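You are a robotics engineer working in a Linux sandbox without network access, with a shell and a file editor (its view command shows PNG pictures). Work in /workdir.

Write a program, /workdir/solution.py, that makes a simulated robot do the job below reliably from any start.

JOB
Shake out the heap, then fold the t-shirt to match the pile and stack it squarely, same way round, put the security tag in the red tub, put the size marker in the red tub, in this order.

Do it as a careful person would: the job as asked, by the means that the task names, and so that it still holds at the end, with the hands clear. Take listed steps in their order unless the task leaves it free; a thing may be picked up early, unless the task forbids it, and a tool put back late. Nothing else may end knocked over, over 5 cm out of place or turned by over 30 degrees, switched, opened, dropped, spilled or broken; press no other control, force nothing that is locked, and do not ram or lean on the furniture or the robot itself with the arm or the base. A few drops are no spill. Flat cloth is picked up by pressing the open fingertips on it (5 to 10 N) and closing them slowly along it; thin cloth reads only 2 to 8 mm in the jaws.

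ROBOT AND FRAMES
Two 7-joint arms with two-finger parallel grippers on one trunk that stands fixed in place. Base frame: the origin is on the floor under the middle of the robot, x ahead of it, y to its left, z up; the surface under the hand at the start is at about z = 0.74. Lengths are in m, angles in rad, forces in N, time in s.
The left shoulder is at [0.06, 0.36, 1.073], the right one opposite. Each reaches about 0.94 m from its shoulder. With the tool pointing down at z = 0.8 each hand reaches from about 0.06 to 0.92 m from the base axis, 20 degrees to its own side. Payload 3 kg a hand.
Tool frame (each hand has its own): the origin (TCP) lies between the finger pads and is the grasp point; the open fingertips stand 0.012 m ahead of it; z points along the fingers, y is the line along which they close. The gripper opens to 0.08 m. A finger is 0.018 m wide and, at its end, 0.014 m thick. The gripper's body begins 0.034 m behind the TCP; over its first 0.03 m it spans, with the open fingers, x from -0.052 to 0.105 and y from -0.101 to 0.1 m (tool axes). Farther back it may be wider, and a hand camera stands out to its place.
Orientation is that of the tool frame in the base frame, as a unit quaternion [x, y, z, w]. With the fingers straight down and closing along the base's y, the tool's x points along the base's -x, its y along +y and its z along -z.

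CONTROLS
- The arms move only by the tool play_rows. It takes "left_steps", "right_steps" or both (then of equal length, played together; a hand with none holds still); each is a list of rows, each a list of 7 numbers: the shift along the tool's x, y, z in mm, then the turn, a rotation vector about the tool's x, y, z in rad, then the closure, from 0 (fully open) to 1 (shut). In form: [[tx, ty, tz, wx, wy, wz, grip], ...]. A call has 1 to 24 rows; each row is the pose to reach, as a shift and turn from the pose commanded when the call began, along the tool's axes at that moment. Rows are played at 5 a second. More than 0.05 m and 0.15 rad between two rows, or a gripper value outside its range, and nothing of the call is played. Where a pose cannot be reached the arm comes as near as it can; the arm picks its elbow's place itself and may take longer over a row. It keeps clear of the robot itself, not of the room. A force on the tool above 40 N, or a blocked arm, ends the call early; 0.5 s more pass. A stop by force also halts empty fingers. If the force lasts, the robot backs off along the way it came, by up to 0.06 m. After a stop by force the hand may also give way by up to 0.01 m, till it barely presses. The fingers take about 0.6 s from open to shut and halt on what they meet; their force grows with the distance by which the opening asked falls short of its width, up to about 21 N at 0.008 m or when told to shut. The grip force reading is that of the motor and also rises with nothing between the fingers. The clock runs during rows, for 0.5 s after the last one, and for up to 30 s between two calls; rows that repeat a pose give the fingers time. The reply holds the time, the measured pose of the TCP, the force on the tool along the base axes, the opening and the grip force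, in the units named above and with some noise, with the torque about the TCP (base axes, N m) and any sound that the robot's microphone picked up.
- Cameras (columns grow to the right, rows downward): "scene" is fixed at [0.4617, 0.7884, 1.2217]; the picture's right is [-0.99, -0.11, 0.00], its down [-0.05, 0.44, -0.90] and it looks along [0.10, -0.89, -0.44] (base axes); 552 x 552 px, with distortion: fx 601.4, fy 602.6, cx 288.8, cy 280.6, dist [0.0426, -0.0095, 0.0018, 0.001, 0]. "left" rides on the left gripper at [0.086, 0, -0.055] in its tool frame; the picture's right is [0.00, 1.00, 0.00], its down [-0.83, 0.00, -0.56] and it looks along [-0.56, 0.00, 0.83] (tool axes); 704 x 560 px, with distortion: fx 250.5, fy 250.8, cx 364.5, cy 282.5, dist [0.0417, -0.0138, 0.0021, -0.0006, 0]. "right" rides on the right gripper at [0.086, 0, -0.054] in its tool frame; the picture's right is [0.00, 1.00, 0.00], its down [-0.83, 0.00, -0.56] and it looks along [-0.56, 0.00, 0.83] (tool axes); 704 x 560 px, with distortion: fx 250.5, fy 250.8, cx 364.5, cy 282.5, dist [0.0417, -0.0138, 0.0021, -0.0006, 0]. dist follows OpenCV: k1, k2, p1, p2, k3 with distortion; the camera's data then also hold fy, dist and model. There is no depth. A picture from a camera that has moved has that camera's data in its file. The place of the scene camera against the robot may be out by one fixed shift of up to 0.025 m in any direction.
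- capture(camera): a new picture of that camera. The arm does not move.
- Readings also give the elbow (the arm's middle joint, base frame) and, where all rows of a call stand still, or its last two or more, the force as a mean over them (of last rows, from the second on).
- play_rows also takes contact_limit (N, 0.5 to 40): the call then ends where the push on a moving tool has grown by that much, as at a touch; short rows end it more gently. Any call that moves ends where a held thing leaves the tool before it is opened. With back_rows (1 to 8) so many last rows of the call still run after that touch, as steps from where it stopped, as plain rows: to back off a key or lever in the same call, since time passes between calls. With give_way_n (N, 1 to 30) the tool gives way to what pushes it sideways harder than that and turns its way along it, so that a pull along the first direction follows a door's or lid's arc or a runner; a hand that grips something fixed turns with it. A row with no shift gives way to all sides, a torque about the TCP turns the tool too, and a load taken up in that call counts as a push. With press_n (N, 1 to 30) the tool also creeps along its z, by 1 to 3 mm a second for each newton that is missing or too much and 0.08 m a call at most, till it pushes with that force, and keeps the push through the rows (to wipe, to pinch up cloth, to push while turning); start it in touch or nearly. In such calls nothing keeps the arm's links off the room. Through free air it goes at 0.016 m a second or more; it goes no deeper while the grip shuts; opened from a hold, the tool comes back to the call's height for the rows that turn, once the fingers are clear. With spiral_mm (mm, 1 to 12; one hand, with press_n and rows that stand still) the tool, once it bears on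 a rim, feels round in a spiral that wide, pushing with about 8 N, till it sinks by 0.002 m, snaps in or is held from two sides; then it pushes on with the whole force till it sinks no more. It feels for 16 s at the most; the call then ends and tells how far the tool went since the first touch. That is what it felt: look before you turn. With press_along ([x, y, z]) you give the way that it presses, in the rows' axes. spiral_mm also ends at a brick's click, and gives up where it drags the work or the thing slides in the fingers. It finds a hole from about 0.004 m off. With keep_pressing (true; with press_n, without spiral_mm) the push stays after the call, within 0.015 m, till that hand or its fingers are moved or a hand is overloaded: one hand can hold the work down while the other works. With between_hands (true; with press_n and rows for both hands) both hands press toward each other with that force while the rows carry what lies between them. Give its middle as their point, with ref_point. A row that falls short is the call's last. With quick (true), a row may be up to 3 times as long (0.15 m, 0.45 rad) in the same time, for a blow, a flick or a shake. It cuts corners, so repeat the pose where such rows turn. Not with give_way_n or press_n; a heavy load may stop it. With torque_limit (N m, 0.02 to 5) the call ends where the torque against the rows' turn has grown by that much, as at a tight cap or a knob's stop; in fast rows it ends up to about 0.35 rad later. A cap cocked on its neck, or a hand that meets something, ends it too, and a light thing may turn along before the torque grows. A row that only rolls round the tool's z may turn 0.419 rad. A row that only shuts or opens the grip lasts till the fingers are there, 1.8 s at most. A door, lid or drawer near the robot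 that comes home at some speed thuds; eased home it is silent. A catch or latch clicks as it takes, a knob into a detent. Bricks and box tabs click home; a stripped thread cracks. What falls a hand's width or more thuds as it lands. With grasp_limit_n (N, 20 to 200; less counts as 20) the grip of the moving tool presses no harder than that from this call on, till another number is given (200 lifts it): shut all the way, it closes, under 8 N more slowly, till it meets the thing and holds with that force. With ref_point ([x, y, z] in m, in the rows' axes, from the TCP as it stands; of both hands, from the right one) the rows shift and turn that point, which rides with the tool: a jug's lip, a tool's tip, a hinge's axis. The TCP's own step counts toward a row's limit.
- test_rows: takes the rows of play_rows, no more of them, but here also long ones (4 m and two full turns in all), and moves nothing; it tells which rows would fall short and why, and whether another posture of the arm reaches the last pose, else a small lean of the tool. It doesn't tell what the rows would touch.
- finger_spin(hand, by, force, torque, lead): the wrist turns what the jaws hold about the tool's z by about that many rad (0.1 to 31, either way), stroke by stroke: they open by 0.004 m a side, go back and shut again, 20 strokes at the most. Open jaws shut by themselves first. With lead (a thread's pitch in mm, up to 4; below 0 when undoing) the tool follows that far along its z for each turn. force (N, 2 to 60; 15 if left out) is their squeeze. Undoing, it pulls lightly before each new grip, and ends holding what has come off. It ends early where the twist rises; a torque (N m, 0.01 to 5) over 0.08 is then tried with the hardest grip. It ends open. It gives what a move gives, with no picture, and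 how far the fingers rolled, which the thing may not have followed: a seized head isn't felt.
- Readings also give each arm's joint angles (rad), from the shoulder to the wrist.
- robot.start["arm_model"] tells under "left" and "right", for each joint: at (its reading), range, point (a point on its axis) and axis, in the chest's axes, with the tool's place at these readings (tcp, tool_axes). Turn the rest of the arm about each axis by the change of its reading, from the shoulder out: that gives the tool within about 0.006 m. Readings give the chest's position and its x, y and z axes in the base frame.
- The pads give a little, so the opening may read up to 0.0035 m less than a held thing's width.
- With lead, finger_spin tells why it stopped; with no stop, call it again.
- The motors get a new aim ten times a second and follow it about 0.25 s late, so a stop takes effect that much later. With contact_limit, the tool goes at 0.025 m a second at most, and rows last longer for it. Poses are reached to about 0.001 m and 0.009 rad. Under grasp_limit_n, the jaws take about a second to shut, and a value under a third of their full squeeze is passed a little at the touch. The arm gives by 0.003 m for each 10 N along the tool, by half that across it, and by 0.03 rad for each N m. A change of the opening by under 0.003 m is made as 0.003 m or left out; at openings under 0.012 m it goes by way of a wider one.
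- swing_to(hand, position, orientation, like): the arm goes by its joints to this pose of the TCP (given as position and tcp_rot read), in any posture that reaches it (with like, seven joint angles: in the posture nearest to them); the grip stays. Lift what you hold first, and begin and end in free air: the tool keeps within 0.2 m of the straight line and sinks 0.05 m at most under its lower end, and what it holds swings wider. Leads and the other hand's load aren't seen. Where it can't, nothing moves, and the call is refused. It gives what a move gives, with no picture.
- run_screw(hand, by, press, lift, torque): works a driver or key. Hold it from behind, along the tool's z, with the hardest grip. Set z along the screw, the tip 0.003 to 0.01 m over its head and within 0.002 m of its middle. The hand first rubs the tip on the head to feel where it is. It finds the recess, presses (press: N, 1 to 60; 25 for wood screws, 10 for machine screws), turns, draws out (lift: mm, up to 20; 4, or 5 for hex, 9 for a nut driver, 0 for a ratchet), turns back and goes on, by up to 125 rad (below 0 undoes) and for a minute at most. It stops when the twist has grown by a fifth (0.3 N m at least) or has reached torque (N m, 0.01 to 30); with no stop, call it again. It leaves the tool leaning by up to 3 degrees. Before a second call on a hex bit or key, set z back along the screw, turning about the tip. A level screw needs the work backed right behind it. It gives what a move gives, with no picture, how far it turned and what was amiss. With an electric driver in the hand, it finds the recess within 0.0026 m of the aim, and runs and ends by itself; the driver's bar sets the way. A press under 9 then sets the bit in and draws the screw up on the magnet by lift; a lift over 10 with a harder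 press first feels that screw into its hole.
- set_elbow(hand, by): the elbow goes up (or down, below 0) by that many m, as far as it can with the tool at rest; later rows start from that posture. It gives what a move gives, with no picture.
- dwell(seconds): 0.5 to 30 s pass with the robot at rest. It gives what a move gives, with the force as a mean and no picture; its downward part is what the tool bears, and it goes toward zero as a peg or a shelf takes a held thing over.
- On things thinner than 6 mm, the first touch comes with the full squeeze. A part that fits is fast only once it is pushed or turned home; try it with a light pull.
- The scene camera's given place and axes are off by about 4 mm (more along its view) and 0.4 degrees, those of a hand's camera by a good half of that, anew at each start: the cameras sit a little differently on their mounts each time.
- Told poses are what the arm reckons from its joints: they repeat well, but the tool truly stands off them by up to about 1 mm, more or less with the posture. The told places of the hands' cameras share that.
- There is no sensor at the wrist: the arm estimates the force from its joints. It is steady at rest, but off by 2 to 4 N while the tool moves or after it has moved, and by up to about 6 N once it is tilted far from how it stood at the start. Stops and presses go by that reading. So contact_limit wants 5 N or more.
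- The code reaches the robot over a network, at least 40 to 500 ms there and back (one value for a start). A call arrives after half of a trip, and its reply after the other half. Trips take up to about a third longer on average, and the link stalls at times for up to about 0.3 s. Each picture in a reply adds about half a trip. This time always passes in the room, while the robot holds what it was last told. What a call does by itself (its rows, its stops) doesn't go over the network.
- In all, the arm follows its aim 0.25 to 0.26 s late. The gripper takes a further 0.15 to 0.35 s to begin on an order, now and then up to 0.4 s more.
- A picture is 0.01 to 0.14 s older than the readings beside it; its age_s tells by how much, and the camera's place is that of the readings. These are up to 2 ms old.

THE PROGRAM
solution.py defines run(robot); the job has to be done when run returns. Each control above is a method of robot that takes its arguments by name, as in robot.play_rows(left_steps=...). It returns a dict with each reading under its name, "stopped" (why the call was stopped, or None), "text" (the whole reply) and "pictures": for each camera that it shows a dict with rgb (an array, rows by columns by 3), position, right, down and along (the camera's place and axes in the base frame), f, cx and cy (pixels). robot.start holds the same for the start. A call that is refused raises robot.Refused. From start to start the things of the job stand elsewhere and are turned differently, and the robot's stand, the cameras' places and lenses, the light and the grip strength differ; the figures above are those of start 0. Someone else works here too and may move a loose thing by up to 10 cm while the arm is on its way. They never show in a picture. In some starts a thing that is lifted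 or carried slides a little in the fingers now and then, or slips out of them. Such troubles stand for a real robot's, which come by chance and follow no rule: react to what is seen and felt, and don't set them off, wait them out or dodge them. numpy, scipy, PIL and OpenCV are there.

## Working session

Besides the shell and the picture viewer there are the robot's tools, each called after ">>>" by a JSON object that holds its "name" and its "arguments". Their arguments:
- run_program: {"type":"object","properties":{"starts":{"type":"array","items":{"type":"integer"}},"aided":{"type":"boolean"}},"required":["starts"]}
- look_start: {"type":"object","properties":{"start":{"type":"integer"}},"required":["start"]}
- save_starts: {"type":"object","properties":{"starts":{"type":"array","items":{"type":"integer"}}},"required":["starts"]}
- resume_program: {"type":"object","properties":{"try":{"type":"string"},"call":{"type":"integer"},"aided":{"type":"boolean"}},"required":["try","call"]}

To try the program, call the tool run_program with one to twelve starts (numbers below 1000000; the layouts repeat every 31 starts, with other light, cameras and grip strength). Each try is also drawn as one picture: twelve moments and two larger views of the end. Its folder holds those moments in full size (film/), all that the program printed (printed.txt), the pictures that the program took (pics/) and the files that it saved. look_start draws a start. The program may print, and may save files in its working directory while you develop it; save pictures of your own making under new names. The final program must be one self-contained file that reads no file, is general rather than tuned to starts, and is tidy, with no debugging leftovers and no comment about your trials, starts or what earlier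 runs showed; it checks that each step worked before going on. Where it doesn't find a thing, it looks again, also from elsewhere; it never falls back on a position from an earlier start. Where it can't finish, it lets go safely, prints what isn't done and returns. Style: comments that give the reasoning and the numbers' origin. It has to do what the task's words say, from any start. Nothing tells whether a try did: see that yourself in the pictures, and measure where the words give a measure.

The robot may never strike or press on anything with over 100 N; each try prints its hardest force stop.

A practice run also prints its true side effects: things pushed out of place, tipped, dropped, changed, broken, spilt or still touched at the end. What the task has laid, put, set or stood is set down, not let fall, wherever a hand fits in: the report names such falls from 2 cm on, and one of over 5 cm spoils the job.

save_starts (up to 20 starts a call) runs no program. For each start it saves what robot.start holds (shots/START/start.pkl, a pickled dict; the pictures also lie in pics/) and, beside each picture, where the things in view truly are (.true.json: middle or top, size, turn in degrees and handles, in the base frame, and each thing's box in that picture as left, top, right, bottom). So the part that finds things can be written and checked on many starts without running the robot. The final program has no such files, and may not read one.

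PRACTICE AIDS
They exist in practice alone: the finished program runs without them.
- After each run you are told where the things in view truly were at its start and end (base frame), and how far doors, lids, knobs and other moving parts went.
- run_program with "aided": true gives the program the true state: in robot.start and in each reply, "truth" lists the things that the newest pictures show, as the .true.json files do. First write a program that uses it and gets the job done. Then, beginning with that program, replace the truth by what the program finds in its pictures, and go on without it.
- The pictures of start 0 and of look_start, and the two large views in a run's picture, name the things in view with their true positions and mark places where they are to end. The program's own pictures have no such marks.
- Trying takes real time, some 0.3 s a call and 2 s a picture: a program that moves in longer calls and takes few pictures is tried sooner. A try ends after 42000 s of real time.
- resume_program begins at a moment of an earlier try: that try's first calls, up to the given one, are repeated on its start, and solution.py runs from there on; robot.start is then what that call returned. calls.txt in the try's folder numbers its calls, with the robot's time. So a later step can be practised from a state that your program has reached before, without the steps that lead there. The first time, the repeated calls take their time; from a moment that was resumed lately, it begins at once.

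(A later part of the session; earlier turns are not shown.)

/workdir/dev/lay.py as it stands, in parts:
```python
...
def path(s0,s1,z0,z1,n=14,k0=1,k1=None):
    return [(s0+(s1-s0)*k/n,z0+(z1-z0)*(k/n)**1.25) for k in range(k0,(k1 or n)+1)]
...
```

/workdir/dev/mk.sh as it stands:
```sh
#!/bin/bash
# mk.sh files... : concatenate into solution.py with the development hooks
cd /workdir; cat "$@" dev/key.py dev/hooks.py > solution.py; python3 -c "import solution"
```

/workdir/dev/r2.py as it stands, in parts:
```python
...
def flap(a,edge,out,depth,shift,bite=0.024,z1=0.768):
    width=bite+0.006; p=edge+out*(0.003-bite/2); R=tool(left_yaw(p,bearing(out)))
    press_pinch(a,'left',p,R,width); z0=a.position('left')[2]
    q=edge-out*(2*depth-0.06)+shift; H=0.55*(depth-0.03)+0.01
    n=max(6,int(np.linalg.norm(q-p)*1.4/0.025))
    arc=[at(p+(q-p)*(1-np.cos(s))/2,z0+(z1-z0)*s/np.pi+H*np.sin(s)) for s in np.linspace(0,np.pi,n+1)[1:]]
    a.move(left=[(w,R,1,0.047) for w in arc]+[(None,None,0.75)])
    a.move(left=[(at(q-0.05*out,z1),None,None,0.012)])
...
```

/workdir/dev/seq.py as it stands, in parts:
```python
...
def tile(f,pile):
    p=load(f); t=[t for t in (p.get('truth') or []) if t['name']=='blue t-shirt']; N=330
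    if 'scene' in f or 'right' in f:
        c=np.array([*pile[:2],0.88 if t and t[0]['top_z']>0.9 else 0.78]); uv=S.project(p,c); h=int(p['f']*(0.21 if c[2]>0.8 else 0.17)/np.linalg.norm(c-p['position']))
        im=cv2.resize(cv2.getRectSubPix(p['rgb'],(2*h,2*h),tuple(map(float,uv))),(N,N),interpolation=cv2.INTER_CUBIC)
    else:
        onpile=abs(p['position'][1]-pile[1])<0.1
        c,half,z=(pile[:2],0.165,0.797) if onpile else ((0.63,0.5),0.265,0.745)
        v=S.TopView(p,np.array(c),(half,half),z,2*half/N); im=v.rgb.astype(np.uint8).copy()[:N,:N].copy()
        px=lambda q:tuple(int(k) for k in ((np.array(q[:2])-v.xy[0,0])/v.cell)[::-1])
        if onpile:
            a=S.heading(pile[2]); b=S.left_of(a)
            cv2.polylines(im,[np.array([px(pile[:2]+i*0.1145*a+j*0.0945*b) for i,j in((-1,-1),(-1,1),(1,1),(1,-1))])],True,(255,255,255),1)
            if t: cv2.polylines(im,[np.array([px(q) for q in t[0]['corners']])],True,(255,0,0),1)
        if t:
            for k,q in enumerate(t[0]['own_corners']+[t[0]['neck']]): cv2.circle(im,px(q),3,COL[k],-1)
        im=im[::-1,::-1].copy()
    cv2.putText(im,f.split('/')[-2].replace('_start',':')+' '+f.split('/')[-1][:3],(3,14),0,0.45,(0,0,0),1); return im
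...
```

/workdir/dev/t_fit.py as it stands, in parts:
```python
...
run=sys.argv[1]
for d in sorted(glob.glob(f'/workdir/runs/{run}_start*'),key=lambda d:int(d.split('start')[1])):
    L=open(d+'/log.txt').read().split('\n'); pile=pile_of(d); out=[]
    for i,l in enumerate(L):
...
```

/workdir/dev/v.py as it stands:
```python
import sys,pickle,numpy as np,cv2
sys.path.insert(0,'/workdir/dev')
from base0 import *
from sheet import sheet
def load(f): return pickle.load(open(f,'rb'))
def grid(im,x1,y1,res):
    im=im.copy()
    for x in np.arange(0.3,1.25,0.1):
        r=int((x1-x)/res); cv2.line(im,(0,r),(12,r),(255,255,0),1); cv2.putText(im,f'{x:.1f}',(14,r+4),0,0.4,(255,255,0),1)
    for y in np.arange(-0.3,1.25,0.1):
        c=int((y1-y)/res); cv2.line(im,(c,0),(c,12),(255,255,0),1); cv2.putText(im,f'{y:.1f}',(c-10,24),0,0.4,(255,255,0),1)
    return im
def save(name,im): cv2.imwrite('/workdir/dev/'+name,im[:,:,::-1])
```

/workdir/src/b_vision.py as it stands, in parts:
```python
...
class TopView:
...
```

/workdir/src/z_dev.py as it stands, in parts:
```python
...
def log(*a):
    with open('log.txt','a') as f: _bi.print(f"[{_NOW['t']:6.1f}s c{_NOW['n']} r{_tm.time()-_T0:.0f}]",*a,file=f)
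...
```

View /workdir/dev/o.png

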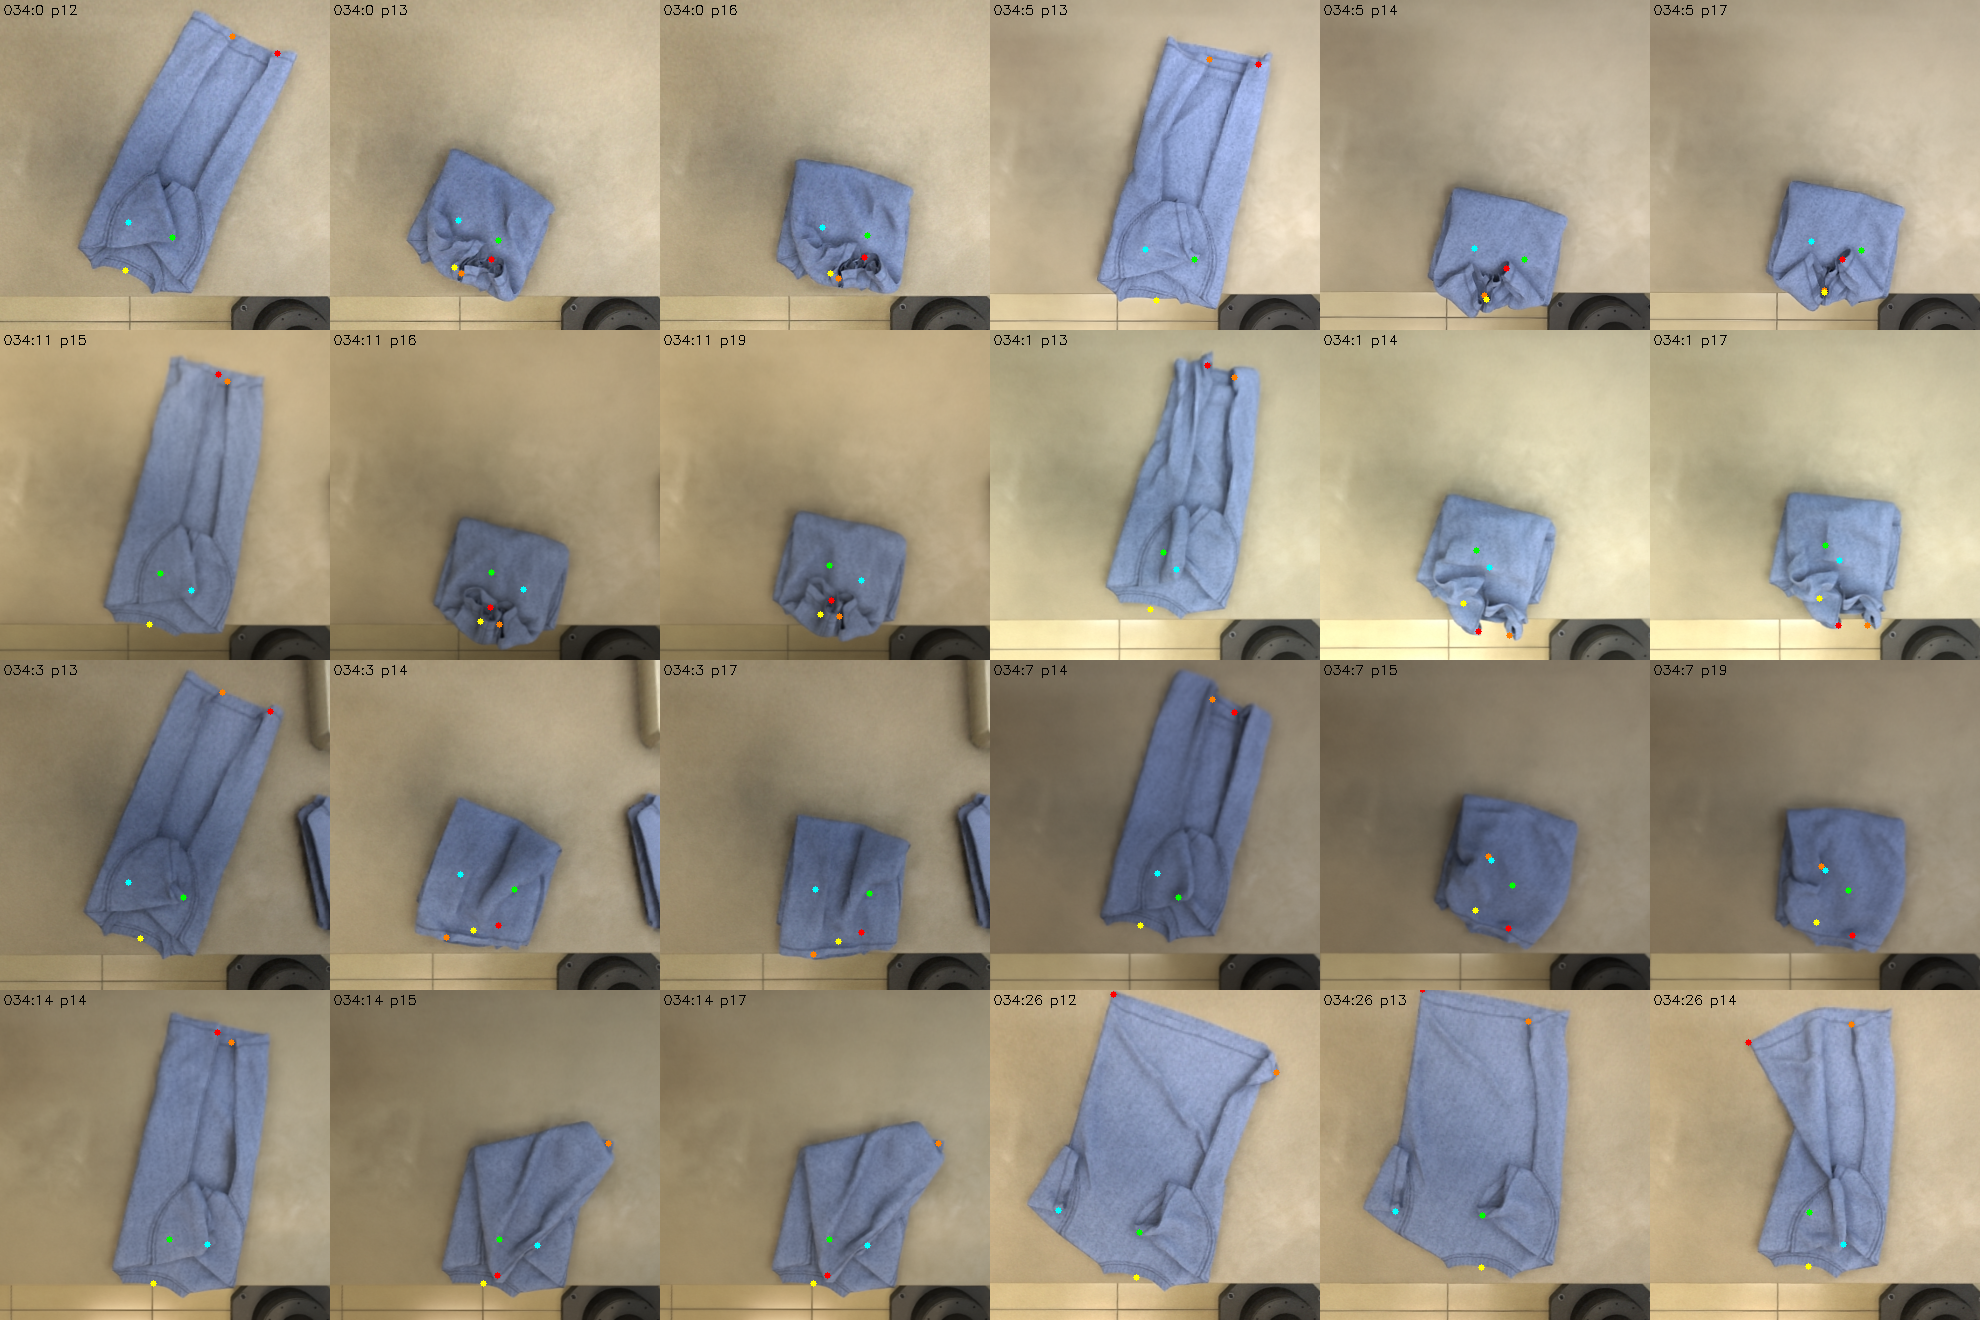

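```bash
cd /workdir
python3 - <<'E'
import sys,re; sys.path.insert(0,'/workdir/dev')
from seq import *
ims=[]
for run in ('028','030','034'):
  for d in sorted(glob.glob(f'/workdir/runs/{run}_start*')):
    L=open(d+'/log.txt').read().split('\n')
    k=[i for i,l in enumerate(L) if re.search(r'\] hem ',l)]
    f=[l for l in L if '] seams' in l]
    if not k or not f: continue
    pic=[re.search(r'picture (\d+)',l).group(1) for l in L[:k[0]] if 'picture' in l][-1]
    p=load(f'{d}/p{int(pic):02d}_left.pkl'); t=[t for t in p['truth'] if t['name']=='blue t-shirt'][0]
    v=S.TopView(p,np.array([0.73,0.42]),(0.13,0.17),0.748,0.0011); im=v.rgb.astype(np.uint8).copy()
    px=lambda q:tuple(int(k) for k in ((np.array(q[:2])-v.xy[0,0])/v.cell)[::-1])
    cv2.circle(im,px(t['neck']),2,(255,255,0),-1)
    im=im[::-1,::-1].copy(); cv2.putText(im,d.split('/')[-1].replace('_start',':')+(' bad' if 'h0-left' in f[0] else ' good'),(3,14),0,0.5,(0,0,0),1); ims.append(im)
print(len(ims)); ims=ims[:24]
while len(ims)%6: ims.append(np.zeros_like(ims[0]))
save('o.png',np.vstack([np.hstack(ims[k:k+6]) for k in range(0,len(ims),6)]))
E
```

```text
20
```

View /workdir/dev/o.png

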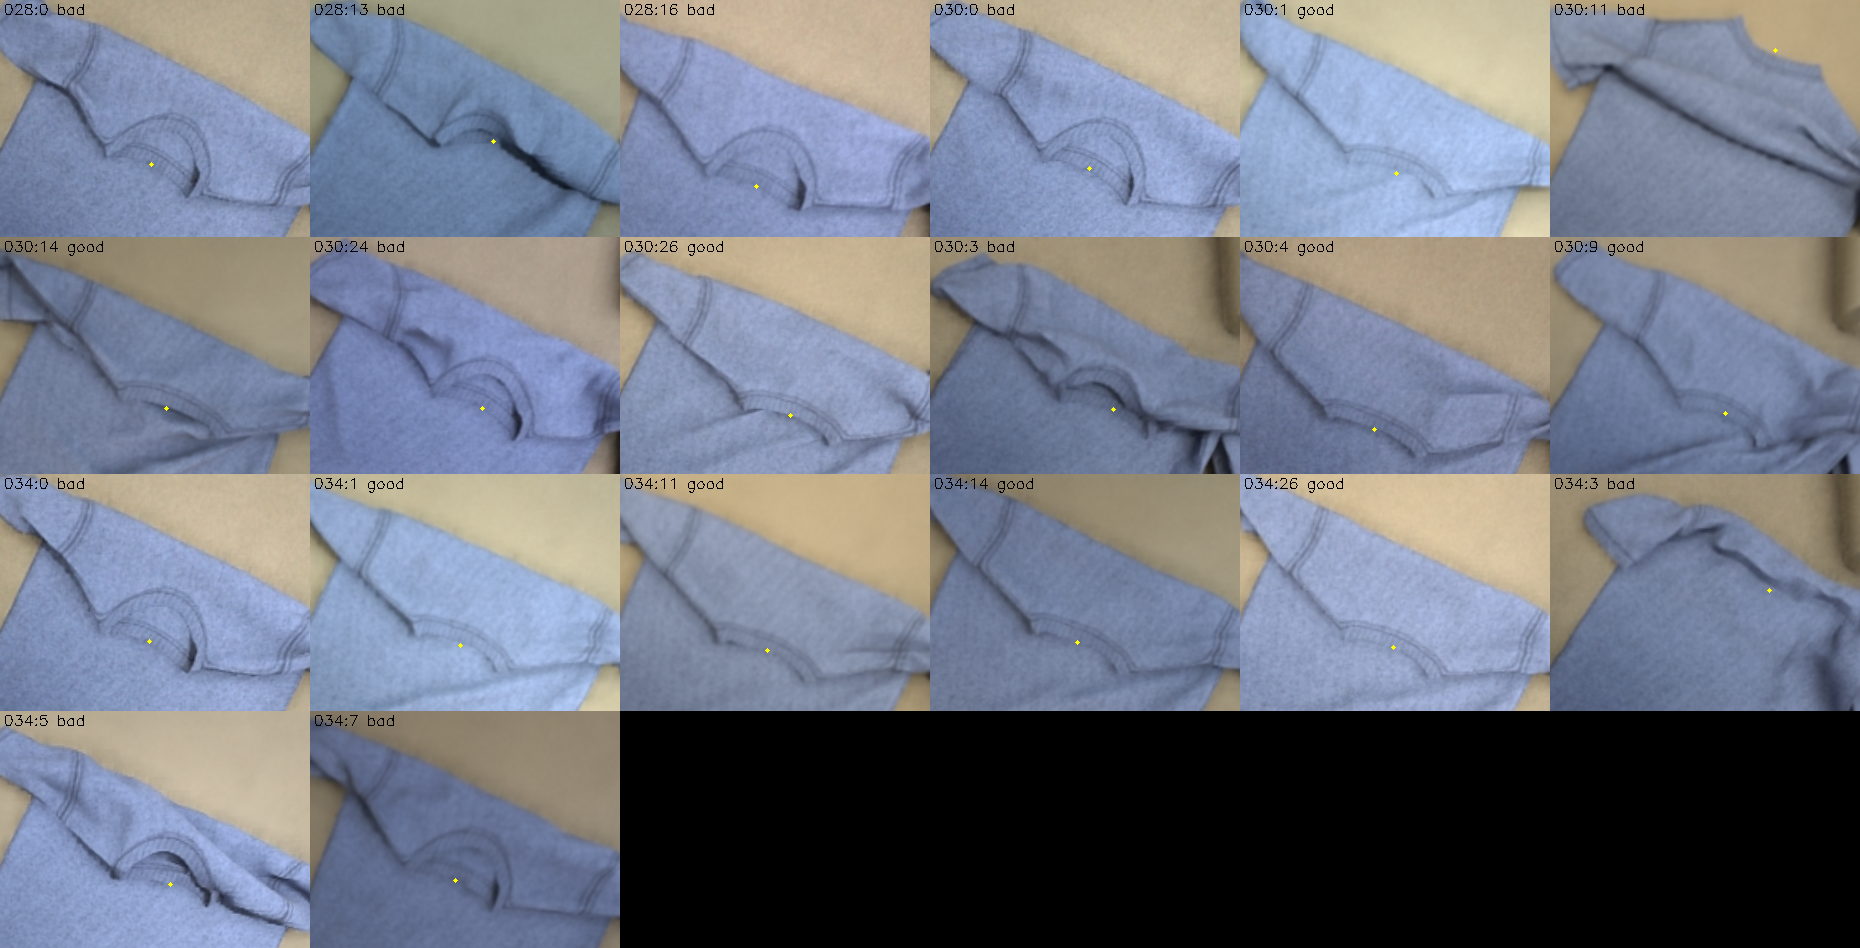

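```bash
cd /workdir && wc -l src/*.py && cat mk.sh
```

```text
  176 src/a_base.py
  185 src/b_vision.py
  573 src/c_job.py
   13 src/dry.py
   40 src/x.py
   57 src/z_dev.py
 1044 total
#!/bin/bash
# mk.sh [extra files] : development build
cd /workdir; (cat src/a_base.py src/b_vision.py src/c_job.py; [ -f src/d_small.py ] && cat src/d_small.py; echo; echo "DRY=False; ATTEMPTS=${ATTEMPTS:-2}; CAP=${CAP:-9999}; ANYFACE=${ANYFACE:-False}; VARS=dict(${VARS:-[]})"; cat /dev/null "$@" src/z_dev.py) > solution.py; python3 -c "import solution"
```

```bash
cd /workdir && cat src/a_base.py src/b_vision.py
```

```text
import numpy as np
import cv2
from scipy.spatial.transform import Rotation

TABLE_Z = 0.74
TABLE_EDGE = 0.42
PILE_TOP = TABLE_Z + 0.042
SHOULDER = {"left": np.array([0.06, 0.36, 1.073]), "right": np.array([0.06, -0.36, 1.073])}
FINGERS_DOWN = np.diag([-1.0, 1.0, -1.0])
FULL_GAP = 0.08
OPEN, SHUT = 0.0, 1.0
UP = np.array([0.0, 0.0, 1.0])


class Mishap(Exception):
    """A step did not work; the text says what was seen or felt."""


def turn(vector):
    return Rotation.from_rotvec(vector).as_matrix()


def heading(angle):
    return np.array([np.cos(angle), np.sin(angle)])


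def bearing(vector):
    return np.arctan2(vector[1], vector[0])


def left_of(direction):
    return np.array([-direction[1], direction[0]])


def wrap(angle):
    return (angle + np.pi) % (2 * np.pi) - np.pi


def length(vector):
    return np.linalg.norm(vector, axis=-1)


def unit(vector):
    return vector / length(vector)


def at(xy, z):
    return np.array([xy[0], xy[1], z])


def opening(gap):
    return 1 - gap / FULL_GAP


def tool(yaw=0.0, lean=0.0):
    return turn([0, 0, yaw]) @ turn([0, -lean, 0]) @ FINGERS_DOWN


def wrist_span(hand, position, rot):
    flange = position - 0.207 * rot[:, 2] - SHOULDER[hand]
    along = flange @ rot[:, 2]
    return np.hypot(length(flange - along * rot[:, 2]) - 0.088, along)


def reaching(hand, position, rot):
    out = unit((position - SHOULDER[hand])[:2])
    for lean in np.arange(0, 1.01, 0.05):
        leaned = turn(lean * np.array([out[1], -out[0], 0])) @ rot
        if wrist_span(hand, position, leaned) < 0.68:
            break
    return leaned


def stretched_right(position, lean=None):
    if lean is None:
        lean = np.interp(position[2], [0.76, 0.8, 1.15], [0.65, 0.7, 1.15])
    return tool(bearing(position[:2] - SHOULDER["right"][:2]) + np.pi, -lean)


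def left_yaw(xy, closing, later=0.0):
    middle = bearing(xy - SHOULDER["left"][:2]) - 0.78
    choices = bearing(closing) - np.pi / 2 + np.pi * np.arange(-3, 4)
    return min(choices, key=lambda yaw: max(abs(yaw - middle), abs(yaw + later + 0.7)))


class Arms:
    def __init__(self, robot):
        self.robot = robot
        self.state = dict(robot.start)
        self.grip = {hand: float(np.clip(opening(self.gap(hand)), 0, 1)) for hand in SHOULDER}

    def position(self, hand):
        return np.array(self.state[hand + "_position"], float)

    def rotation(self, hand):
        return Rotation.from_quat(self.state[hand + "_tcp_rot"]).as_matrix()

    def gap(self, hand):
        return self.state[hand + "_finger_gap"]

    def call(self, control, **arguments):
        try:
            reply = getattr(self.robot, control)(**arguments)
        except self.robot.Refused as refusal:
            raise Mishap(f"{control} was refused: {refusal}")
        self.state.update(reply)
        return reply

    def look(self, camera):
        return self.call("capture", camera=camera)["pictures"][camera]

    def swing(self, hand, position, rot, like):
        self.call("swing_to", hand=hand, position=list(map(float, position)),
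                  orientation=list(map(float, Rotation.from_matrix(rot).as_quat())), like=like)

    def subdivided(self, poses, scale):
        last = {hand: (self.position(hand), self.rotation(hand)) for hand in poses}
        tracks = {hand: [] for hand in poses}
        for row in zip(*poses.values()):
            spins = {h: Rotation.from_matrix(last[h][1].T @ r).as_rotvec() for h, (_, r, _) in zip(poses, row)}
            size = max(max(length(p - last[h][0]) / 0.0495, length(spins[h]) / 0.145)
                       for h, (p, _, _) in zip(poses, row))
            parts = max(1, int(np.ceil(size / scale)))
            for hand, (p, r, g) in zip(poses, row):
                p0, r0 = last[hand]
                tracks[hand] += [(p0 + (p - p0) * k / parts, r0 @ turn(spins[hand] * k / parts), g)
                                 for k in range(1, parts + 1)]
                last[hand] = (p, r)
        return tracks

    def play(self, poses, **options):
        poses = self.subdivided(poses, 3 if options.get("quick") else 1)
        for first in range(0, len(next(iter(poses.values()))), 24):
            parts = {hand: track[first:first + 24] for hand, track in poses.items()}
            steps = {}
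            for hand, part in parts.items():
                p0, r0 = self.position(hand), self.rotation(hand)
                steps[hand + "_steps"] = [
                    [*map(float, 1000 * r0.T @ (p - p0)),
                     *map(float, Rotation.from_matrix(r0.T @ r).as_rotvec()), float(g)] for p, r, g in part]
                self.grip[hand] = part[-1][2]
            stopped = self.call("play_rows", **steps, **options)["stopped"]
            if stopped and "contact_limit" in options:
                return
            if stopped:
                raise Mishap(stopped)
            for hand, part in parts.items():
                p, r, _ = part[-1]
                askew = Rotation.from_matrix(r.T @ self.rotation(hand)).magnitude()
                if "press_n" not in options and (length(p - self.position(hand)) > 0.025 or askew > 0.2):
                    raise Mishap(f"the {hand} hand fell short")

    def move(self, **routes):
        now = {hand: (self.position(hand), self.rotation(hand), self.grip[hand]) for hand in routes}
        tracks = {hand: [] for hand in routes}
        quick = False
        for leg in zip(*routes.values()):
            goals, rows = {}, 1
            for hand, stop in zip(routes, leg):
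                p, r, g, pace = (list(stop) + [None] * 4)[:4]
                p0, r0, g0 = now[hand]
                p = p0 if p is None else np.asarray(p, float)
                r = r0 if r is None else r
                pace = pace or 0.045
                quick |= pace > 0.048
                spin = Rotation.from_matrix(r0.T @ r).as_rotvec()
                goals[hand] = (p, r, g0 if g is None else g, spin)
                rows = max(rows, int(np.ceil(length(p - p0) / pace)),
                           int(np.ceil(length(spin) / max(0.13, 2.9 * pace))))
            for hand, (p, r, g, spin) in goals.items():
                p0, r0, _ = now[hand]
                tracks[hand] += [(p0 + (p - p0) * k / rows, r0 @ turn(spin * k / rows), g)
                                 for k in range(1, rows + 1)]
                now[hand] = (p, r, g)
        self.play(tracks, **({"quick": True} if quick else {}))


def project(picture, points):
    offset = np.asarray(points, float) - picture["position"]
    depth = offset @ picture["along"]
    x = offset @ picture["right"] / np.maximum(depth, 1e-3)
    y = offset @ picture["down"] / np.maximum(depth, 1e-3)
    k1, k2, p1, p2, k3 = picture["dist"]
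    r2 = np.minimum(x * x + y * y, 3.6)
    radial = 1 + k1 * r2 + k2 * r2 ** 2 + k3 * r2 ** 3
    u = picture["f"] * (x * radial + 2 * p1 * x * y + p2 * (r2 + 2 * x * x)) + picture["cx"]
    v = picture["fy"] * (y * radial + p1 * (r2 + 2 * y * y) + 2 * p2 * x * y) + picture["cy"]
    return np.where(((depth > 0.01) & (r2 < 3.6))[..., None], np.stack([u, v], -1), -1e4)


class TopView:
    def __init__(self, picture, centre, half, z=TABLE_Z + 0.004, cell=0.002, angle=0.0):
        self.cell = cell
        self.axes = np.array([heading(angle), left_of(heading(angle))])
        steps = [np.arange(-h, h, cell) for h in half]
        self.xy = centre + np.stack(np.meshgrid(*steps, indexing="ij"), -1) @ self.axes
        points = np.concatenate([self.xy, np.full(self.xy.shape[:2] + (1,), z)], -1)
        uv = project(picture, points).astype(np.float32)
        self.rgb = cv2.remap(picture["rgb"], uv[..., 0], uv[..., 1], cv2.INTER_LINEAR).astype(np.float32)

    def channels(self):
        return np.moveaxis(cv2.GaussianBlur(self.rgb, (0, 0), 0.7), -1, 0)

    def blue(self):
        r, g, b = self.channels()
        return ((b - r) / (b + r + 20) > 0.03) & (b > 1.08 * g)

    def region(self, corners):
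        cells = (corners - self.xy[0, 0]) @ self.axes.T / self.cell
        mask = np.zeros(self.xy.shape[:2], np.uint8)
        return cv2.fillConvexPoly(mask, cv2.convexHull(np.round(cells[:, ::-1]).astype(np.int32)), 1) > 0

    def blobs(self, mask, least):
        mask = cv2.morphologyEx(mask.astype(np.uint8), cv2.MORPH_OPEN, np.ones((3, 3), np.uint8))
        count, labels, stats, _ = cv2.connectedComponentsWithStats(mask)
        order = sorted(range(1, count), key=lambda k: -stats[k, cv2.CC_STAT_AREA])
        return [labels == k for k in order if stats[k, cv2.CC_STAT_AREA] * self.cell ** 2 >= least]


class Box:
    def __init__(self, points):
        centre, size, degrees = cv2.minAreaRect(points.astype(np.float32))
        self.centre = np.array(centre)
        along = heading(np.radians(degrees) + (np.pi / 2 if size[1] > size[0] else 0))
        self.along = along if along[0] >= 0 else -along
        self.across = left_of(self.along)
        self.long, self.wide = max(size), min(size)

    def corners(self, margin=0.0):
        return np.array([self.centre + i * (self.long / 2 + margin) * self.along
                         + j * (self.wide / 2 + margin) * self.across for i in (-1, 1) for j in (-1, 1)])

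    def outside(self, points):
        offset = points - self.centre
        return np.maximum(abs(offset @ self.along) - self.long / 2, abs(offset @ self.across) - self.wide / 2)


def find_pile(picture):
    view = TopView(picture, np.array([0.62, 0.1]), (0.3, 0.45), PILE_TOP)
    best, best_fill = None, 0.85
    for blob in view.blobs(view.blue(), 0.03):
        box = Box(view.xy[blob])
        fill = blob.sum() * view.cell ** 2 / (box.long * box.wide)
        if fill > best_fill and box.long < 0.28:
            best, best_fill = box, fill
    return best


STRIP_HALF = 0.09
PACKET_LENGTH = 0.213


class Cloth:
    def __init__(self, picture, pile, z=TABLE_Z + 0.004):
        self.view = view = TopView(picture, np.array([0.62, 0.45]), (0.36, 0.55), z)
        eye = np.array(picture["position"])
        rim = pile.corners(0.018)
        seen_at = [eye[:2] + (rim - eye[:2]) * (eye[2] - z) / (eye[2] - h) for h in (TABLE_Z, PILE_TOP)]
        self.on_pile = view.region(np.vstack(seen_at))
        blobs = view.blobs(view.blue() & ~self.on_pile, 0.004)
        if not blobs:
            raise Mishap("the shirt is not in view")
        self.mask = blobs[0]
        self.points = view.xy[self.mask]
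        self.area = len(self.points) * view.cell ** 2
        contours = cv2.findContours(self.mask.astype(np.uint8), cv2.RETR_EXTERNAL, cv2.CHAIN_APPROX_NONE)[0]
        columns, rows = max(contours, key=len)[:, 0].T
        disk = cv2.getStructuringElement(cv2.MORPH_ELLIPSE, (51, 51)).astype(np.float32)
        cover = cv2.filter2D(self.mask.astype(np.float32), -1, disk / disk.sum(), borderType=cv2.BORDER_CONSTANT)
        cut = cv2.dilate(self.on_pile.astype(np.uint8), np.ones((7, 7), np.uint8))[rows, columns] > 0
        self.outline = view.xy[rows, columns][~cut]
        self.cover = cover[rows, columns][~cut]

    def best(self, score):
        return self.outline[np.argmax(score)]

    def corner(self, direction, near=None):
        astray = 0 if near is None else 3 * np.maximum(length(self.outline - near) - 0.05, 0)
        return self.best(self.outline @ unit(direction) - 0.05 * self.cover - astray)

    def inward(self, point):
        return unit(self.points[length(self.points - point) < 0.05].mean(0) - point)


def top_edge(side):
    return np.interp(side, (0, 0.05, 0.133, 0.24), (0.415, 0.43, 0.393, 0.333))


def hem_template(up, side):
    cloth = (up > 0.004) & (up < 0.09) & (side < 0.14)
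    table = (up > -0.035) & (side < 0.185) & (up < 0.06) & ((up < -0.004) | (side > 0.162))
    return cloth, table


def shirt_template(up, side):
    body = (up > 0) & (up < top_edge(side)) & (side < 0.154)
    sleeves = (up > 0.24) & (up < top_edge(side)) & (side - 0.193 < (up - 0.24) / 2) & ~body
    weight = np.where(up > 0.2, 1.0, 0.3)
    return weight * (body + 0.15 * sleeves), weight * (~body & ~sleeves & (up > -0.05) & (up < 0.5) & (side < 0.3))


def strip_template(up, side):
    depth = np.clip(np.minimum(top_edge(side) - up, STRIP_HALF - side) / 0.02, -1, 1)
    depth *= (up > 0.25) & (up < 0.47) & (side < 0.14)
    return np.maximum(depth, 0), np.maximum(-depth, 0)


def packet_template(up, side):
    depth = np.clip(np.minimum(PACKET_LENGTH / 2 - abs(up - PACKET_LENGTH / 2), STRIP_HALF - side) / 0.02, -1, 1)
    depth *= (abs(up - PACKET_LENGTH / 2) < 0.16) & (side < 0.14)
    return np.maximum(depth, 0), np.maximum(-depth, 0)


class Fit:
    def __init__(self, cloth, template, angles, middle):
        cell = 2 * cloth.view.cell
        xy = cloth.view.xy[::2, ::2]
        covered = cloth.mask[::2, ::2]
        bare = (~covered & ~cloth.on_pile[::2, ::2]) * np.interp(TABLE_EDGE - xy[..., 0], (0, 0.04), (1, 0.3))
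        grid = np.stack(np.meshgrid(*[cell * np.arange(-85, 86)] * 2, indexing="ij"), -1)

        def overlap(mask, weights):
            return cv2.filter2D(mask.astype(np.float32), -1, weights.astype(np.float32), borderType=cv2.BORDER_CONSTANT)

        self.misfit = np.inf
        for angle in angles:
            up, side = heading(angle), left_of(heading(angle))
            inside, around = template(middle + grid @ up, abs(grid @ side))
            cost = (overlap(bare, inside) + overlap(covered, around)) / inside.sum()
            cost += overlap(covered, inside) < 0.7 * inside.sum()
            if cost.min() < self.misfit:
                self.misfit, self.up, self.side = float(cost.min()), up, side
                self.hem = xy.reshape(-1, 2)[cost.argmin()] - middle * up

    def point(self, up, side=0.0):
        return self.hem + up * self.up + side * self.side

    def local(self, points):
        return (points - self.hem) @ self.up, (points - self.hem) @ self.side


def neck_seams(picture, neck, up, z=TABLE_Z + 0.006):
    view = TopView(picture, neck, (0.13, 0.1), z, 0.001, bearing(up))
    blue = view.blue()
    light = cv2.GaussianBlur(np.log(view.rgb.sum(-1) + 30), (0, 0), 1.0)
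    dark = cv2.morphologyEx(light, cv2.MORPH_BLACKHAT, np.ones((9, 1), np.uint8))
    dark *= cv2.erode(blue.astype(np.uint8), np.ones((9, 9), np.uint8))
    rows = np.arange(len(blue))[:, None]
    depth = np.where(blue, rows, 0).max(0) - rows
    offsets = np.arange(-36, 37, 4)
    front = back = 0.0
    for bend in (0.006, 0.009, 0.012, 0.015, 0.019):
        for tilt in (-0.36, -0.24, -0.12, 0, 0.12, 0.24, 0.36):
            along = [np.roll(dark, (-round(bend * d * d + tilt * d), -d), (0, 1)) for d in offsets]
            seam = np.percentile(along, 30, axis=0)[:, 45:-45]
            near = depth[:, 45:-45]
            back = max(back, seam[(near > 8) & (near < 26)].max(initial=0))
            if bend > 0.008:
                front = max(front, seam[(near > 31) & (near < 70)].max(initial=0))
    return front, back
```

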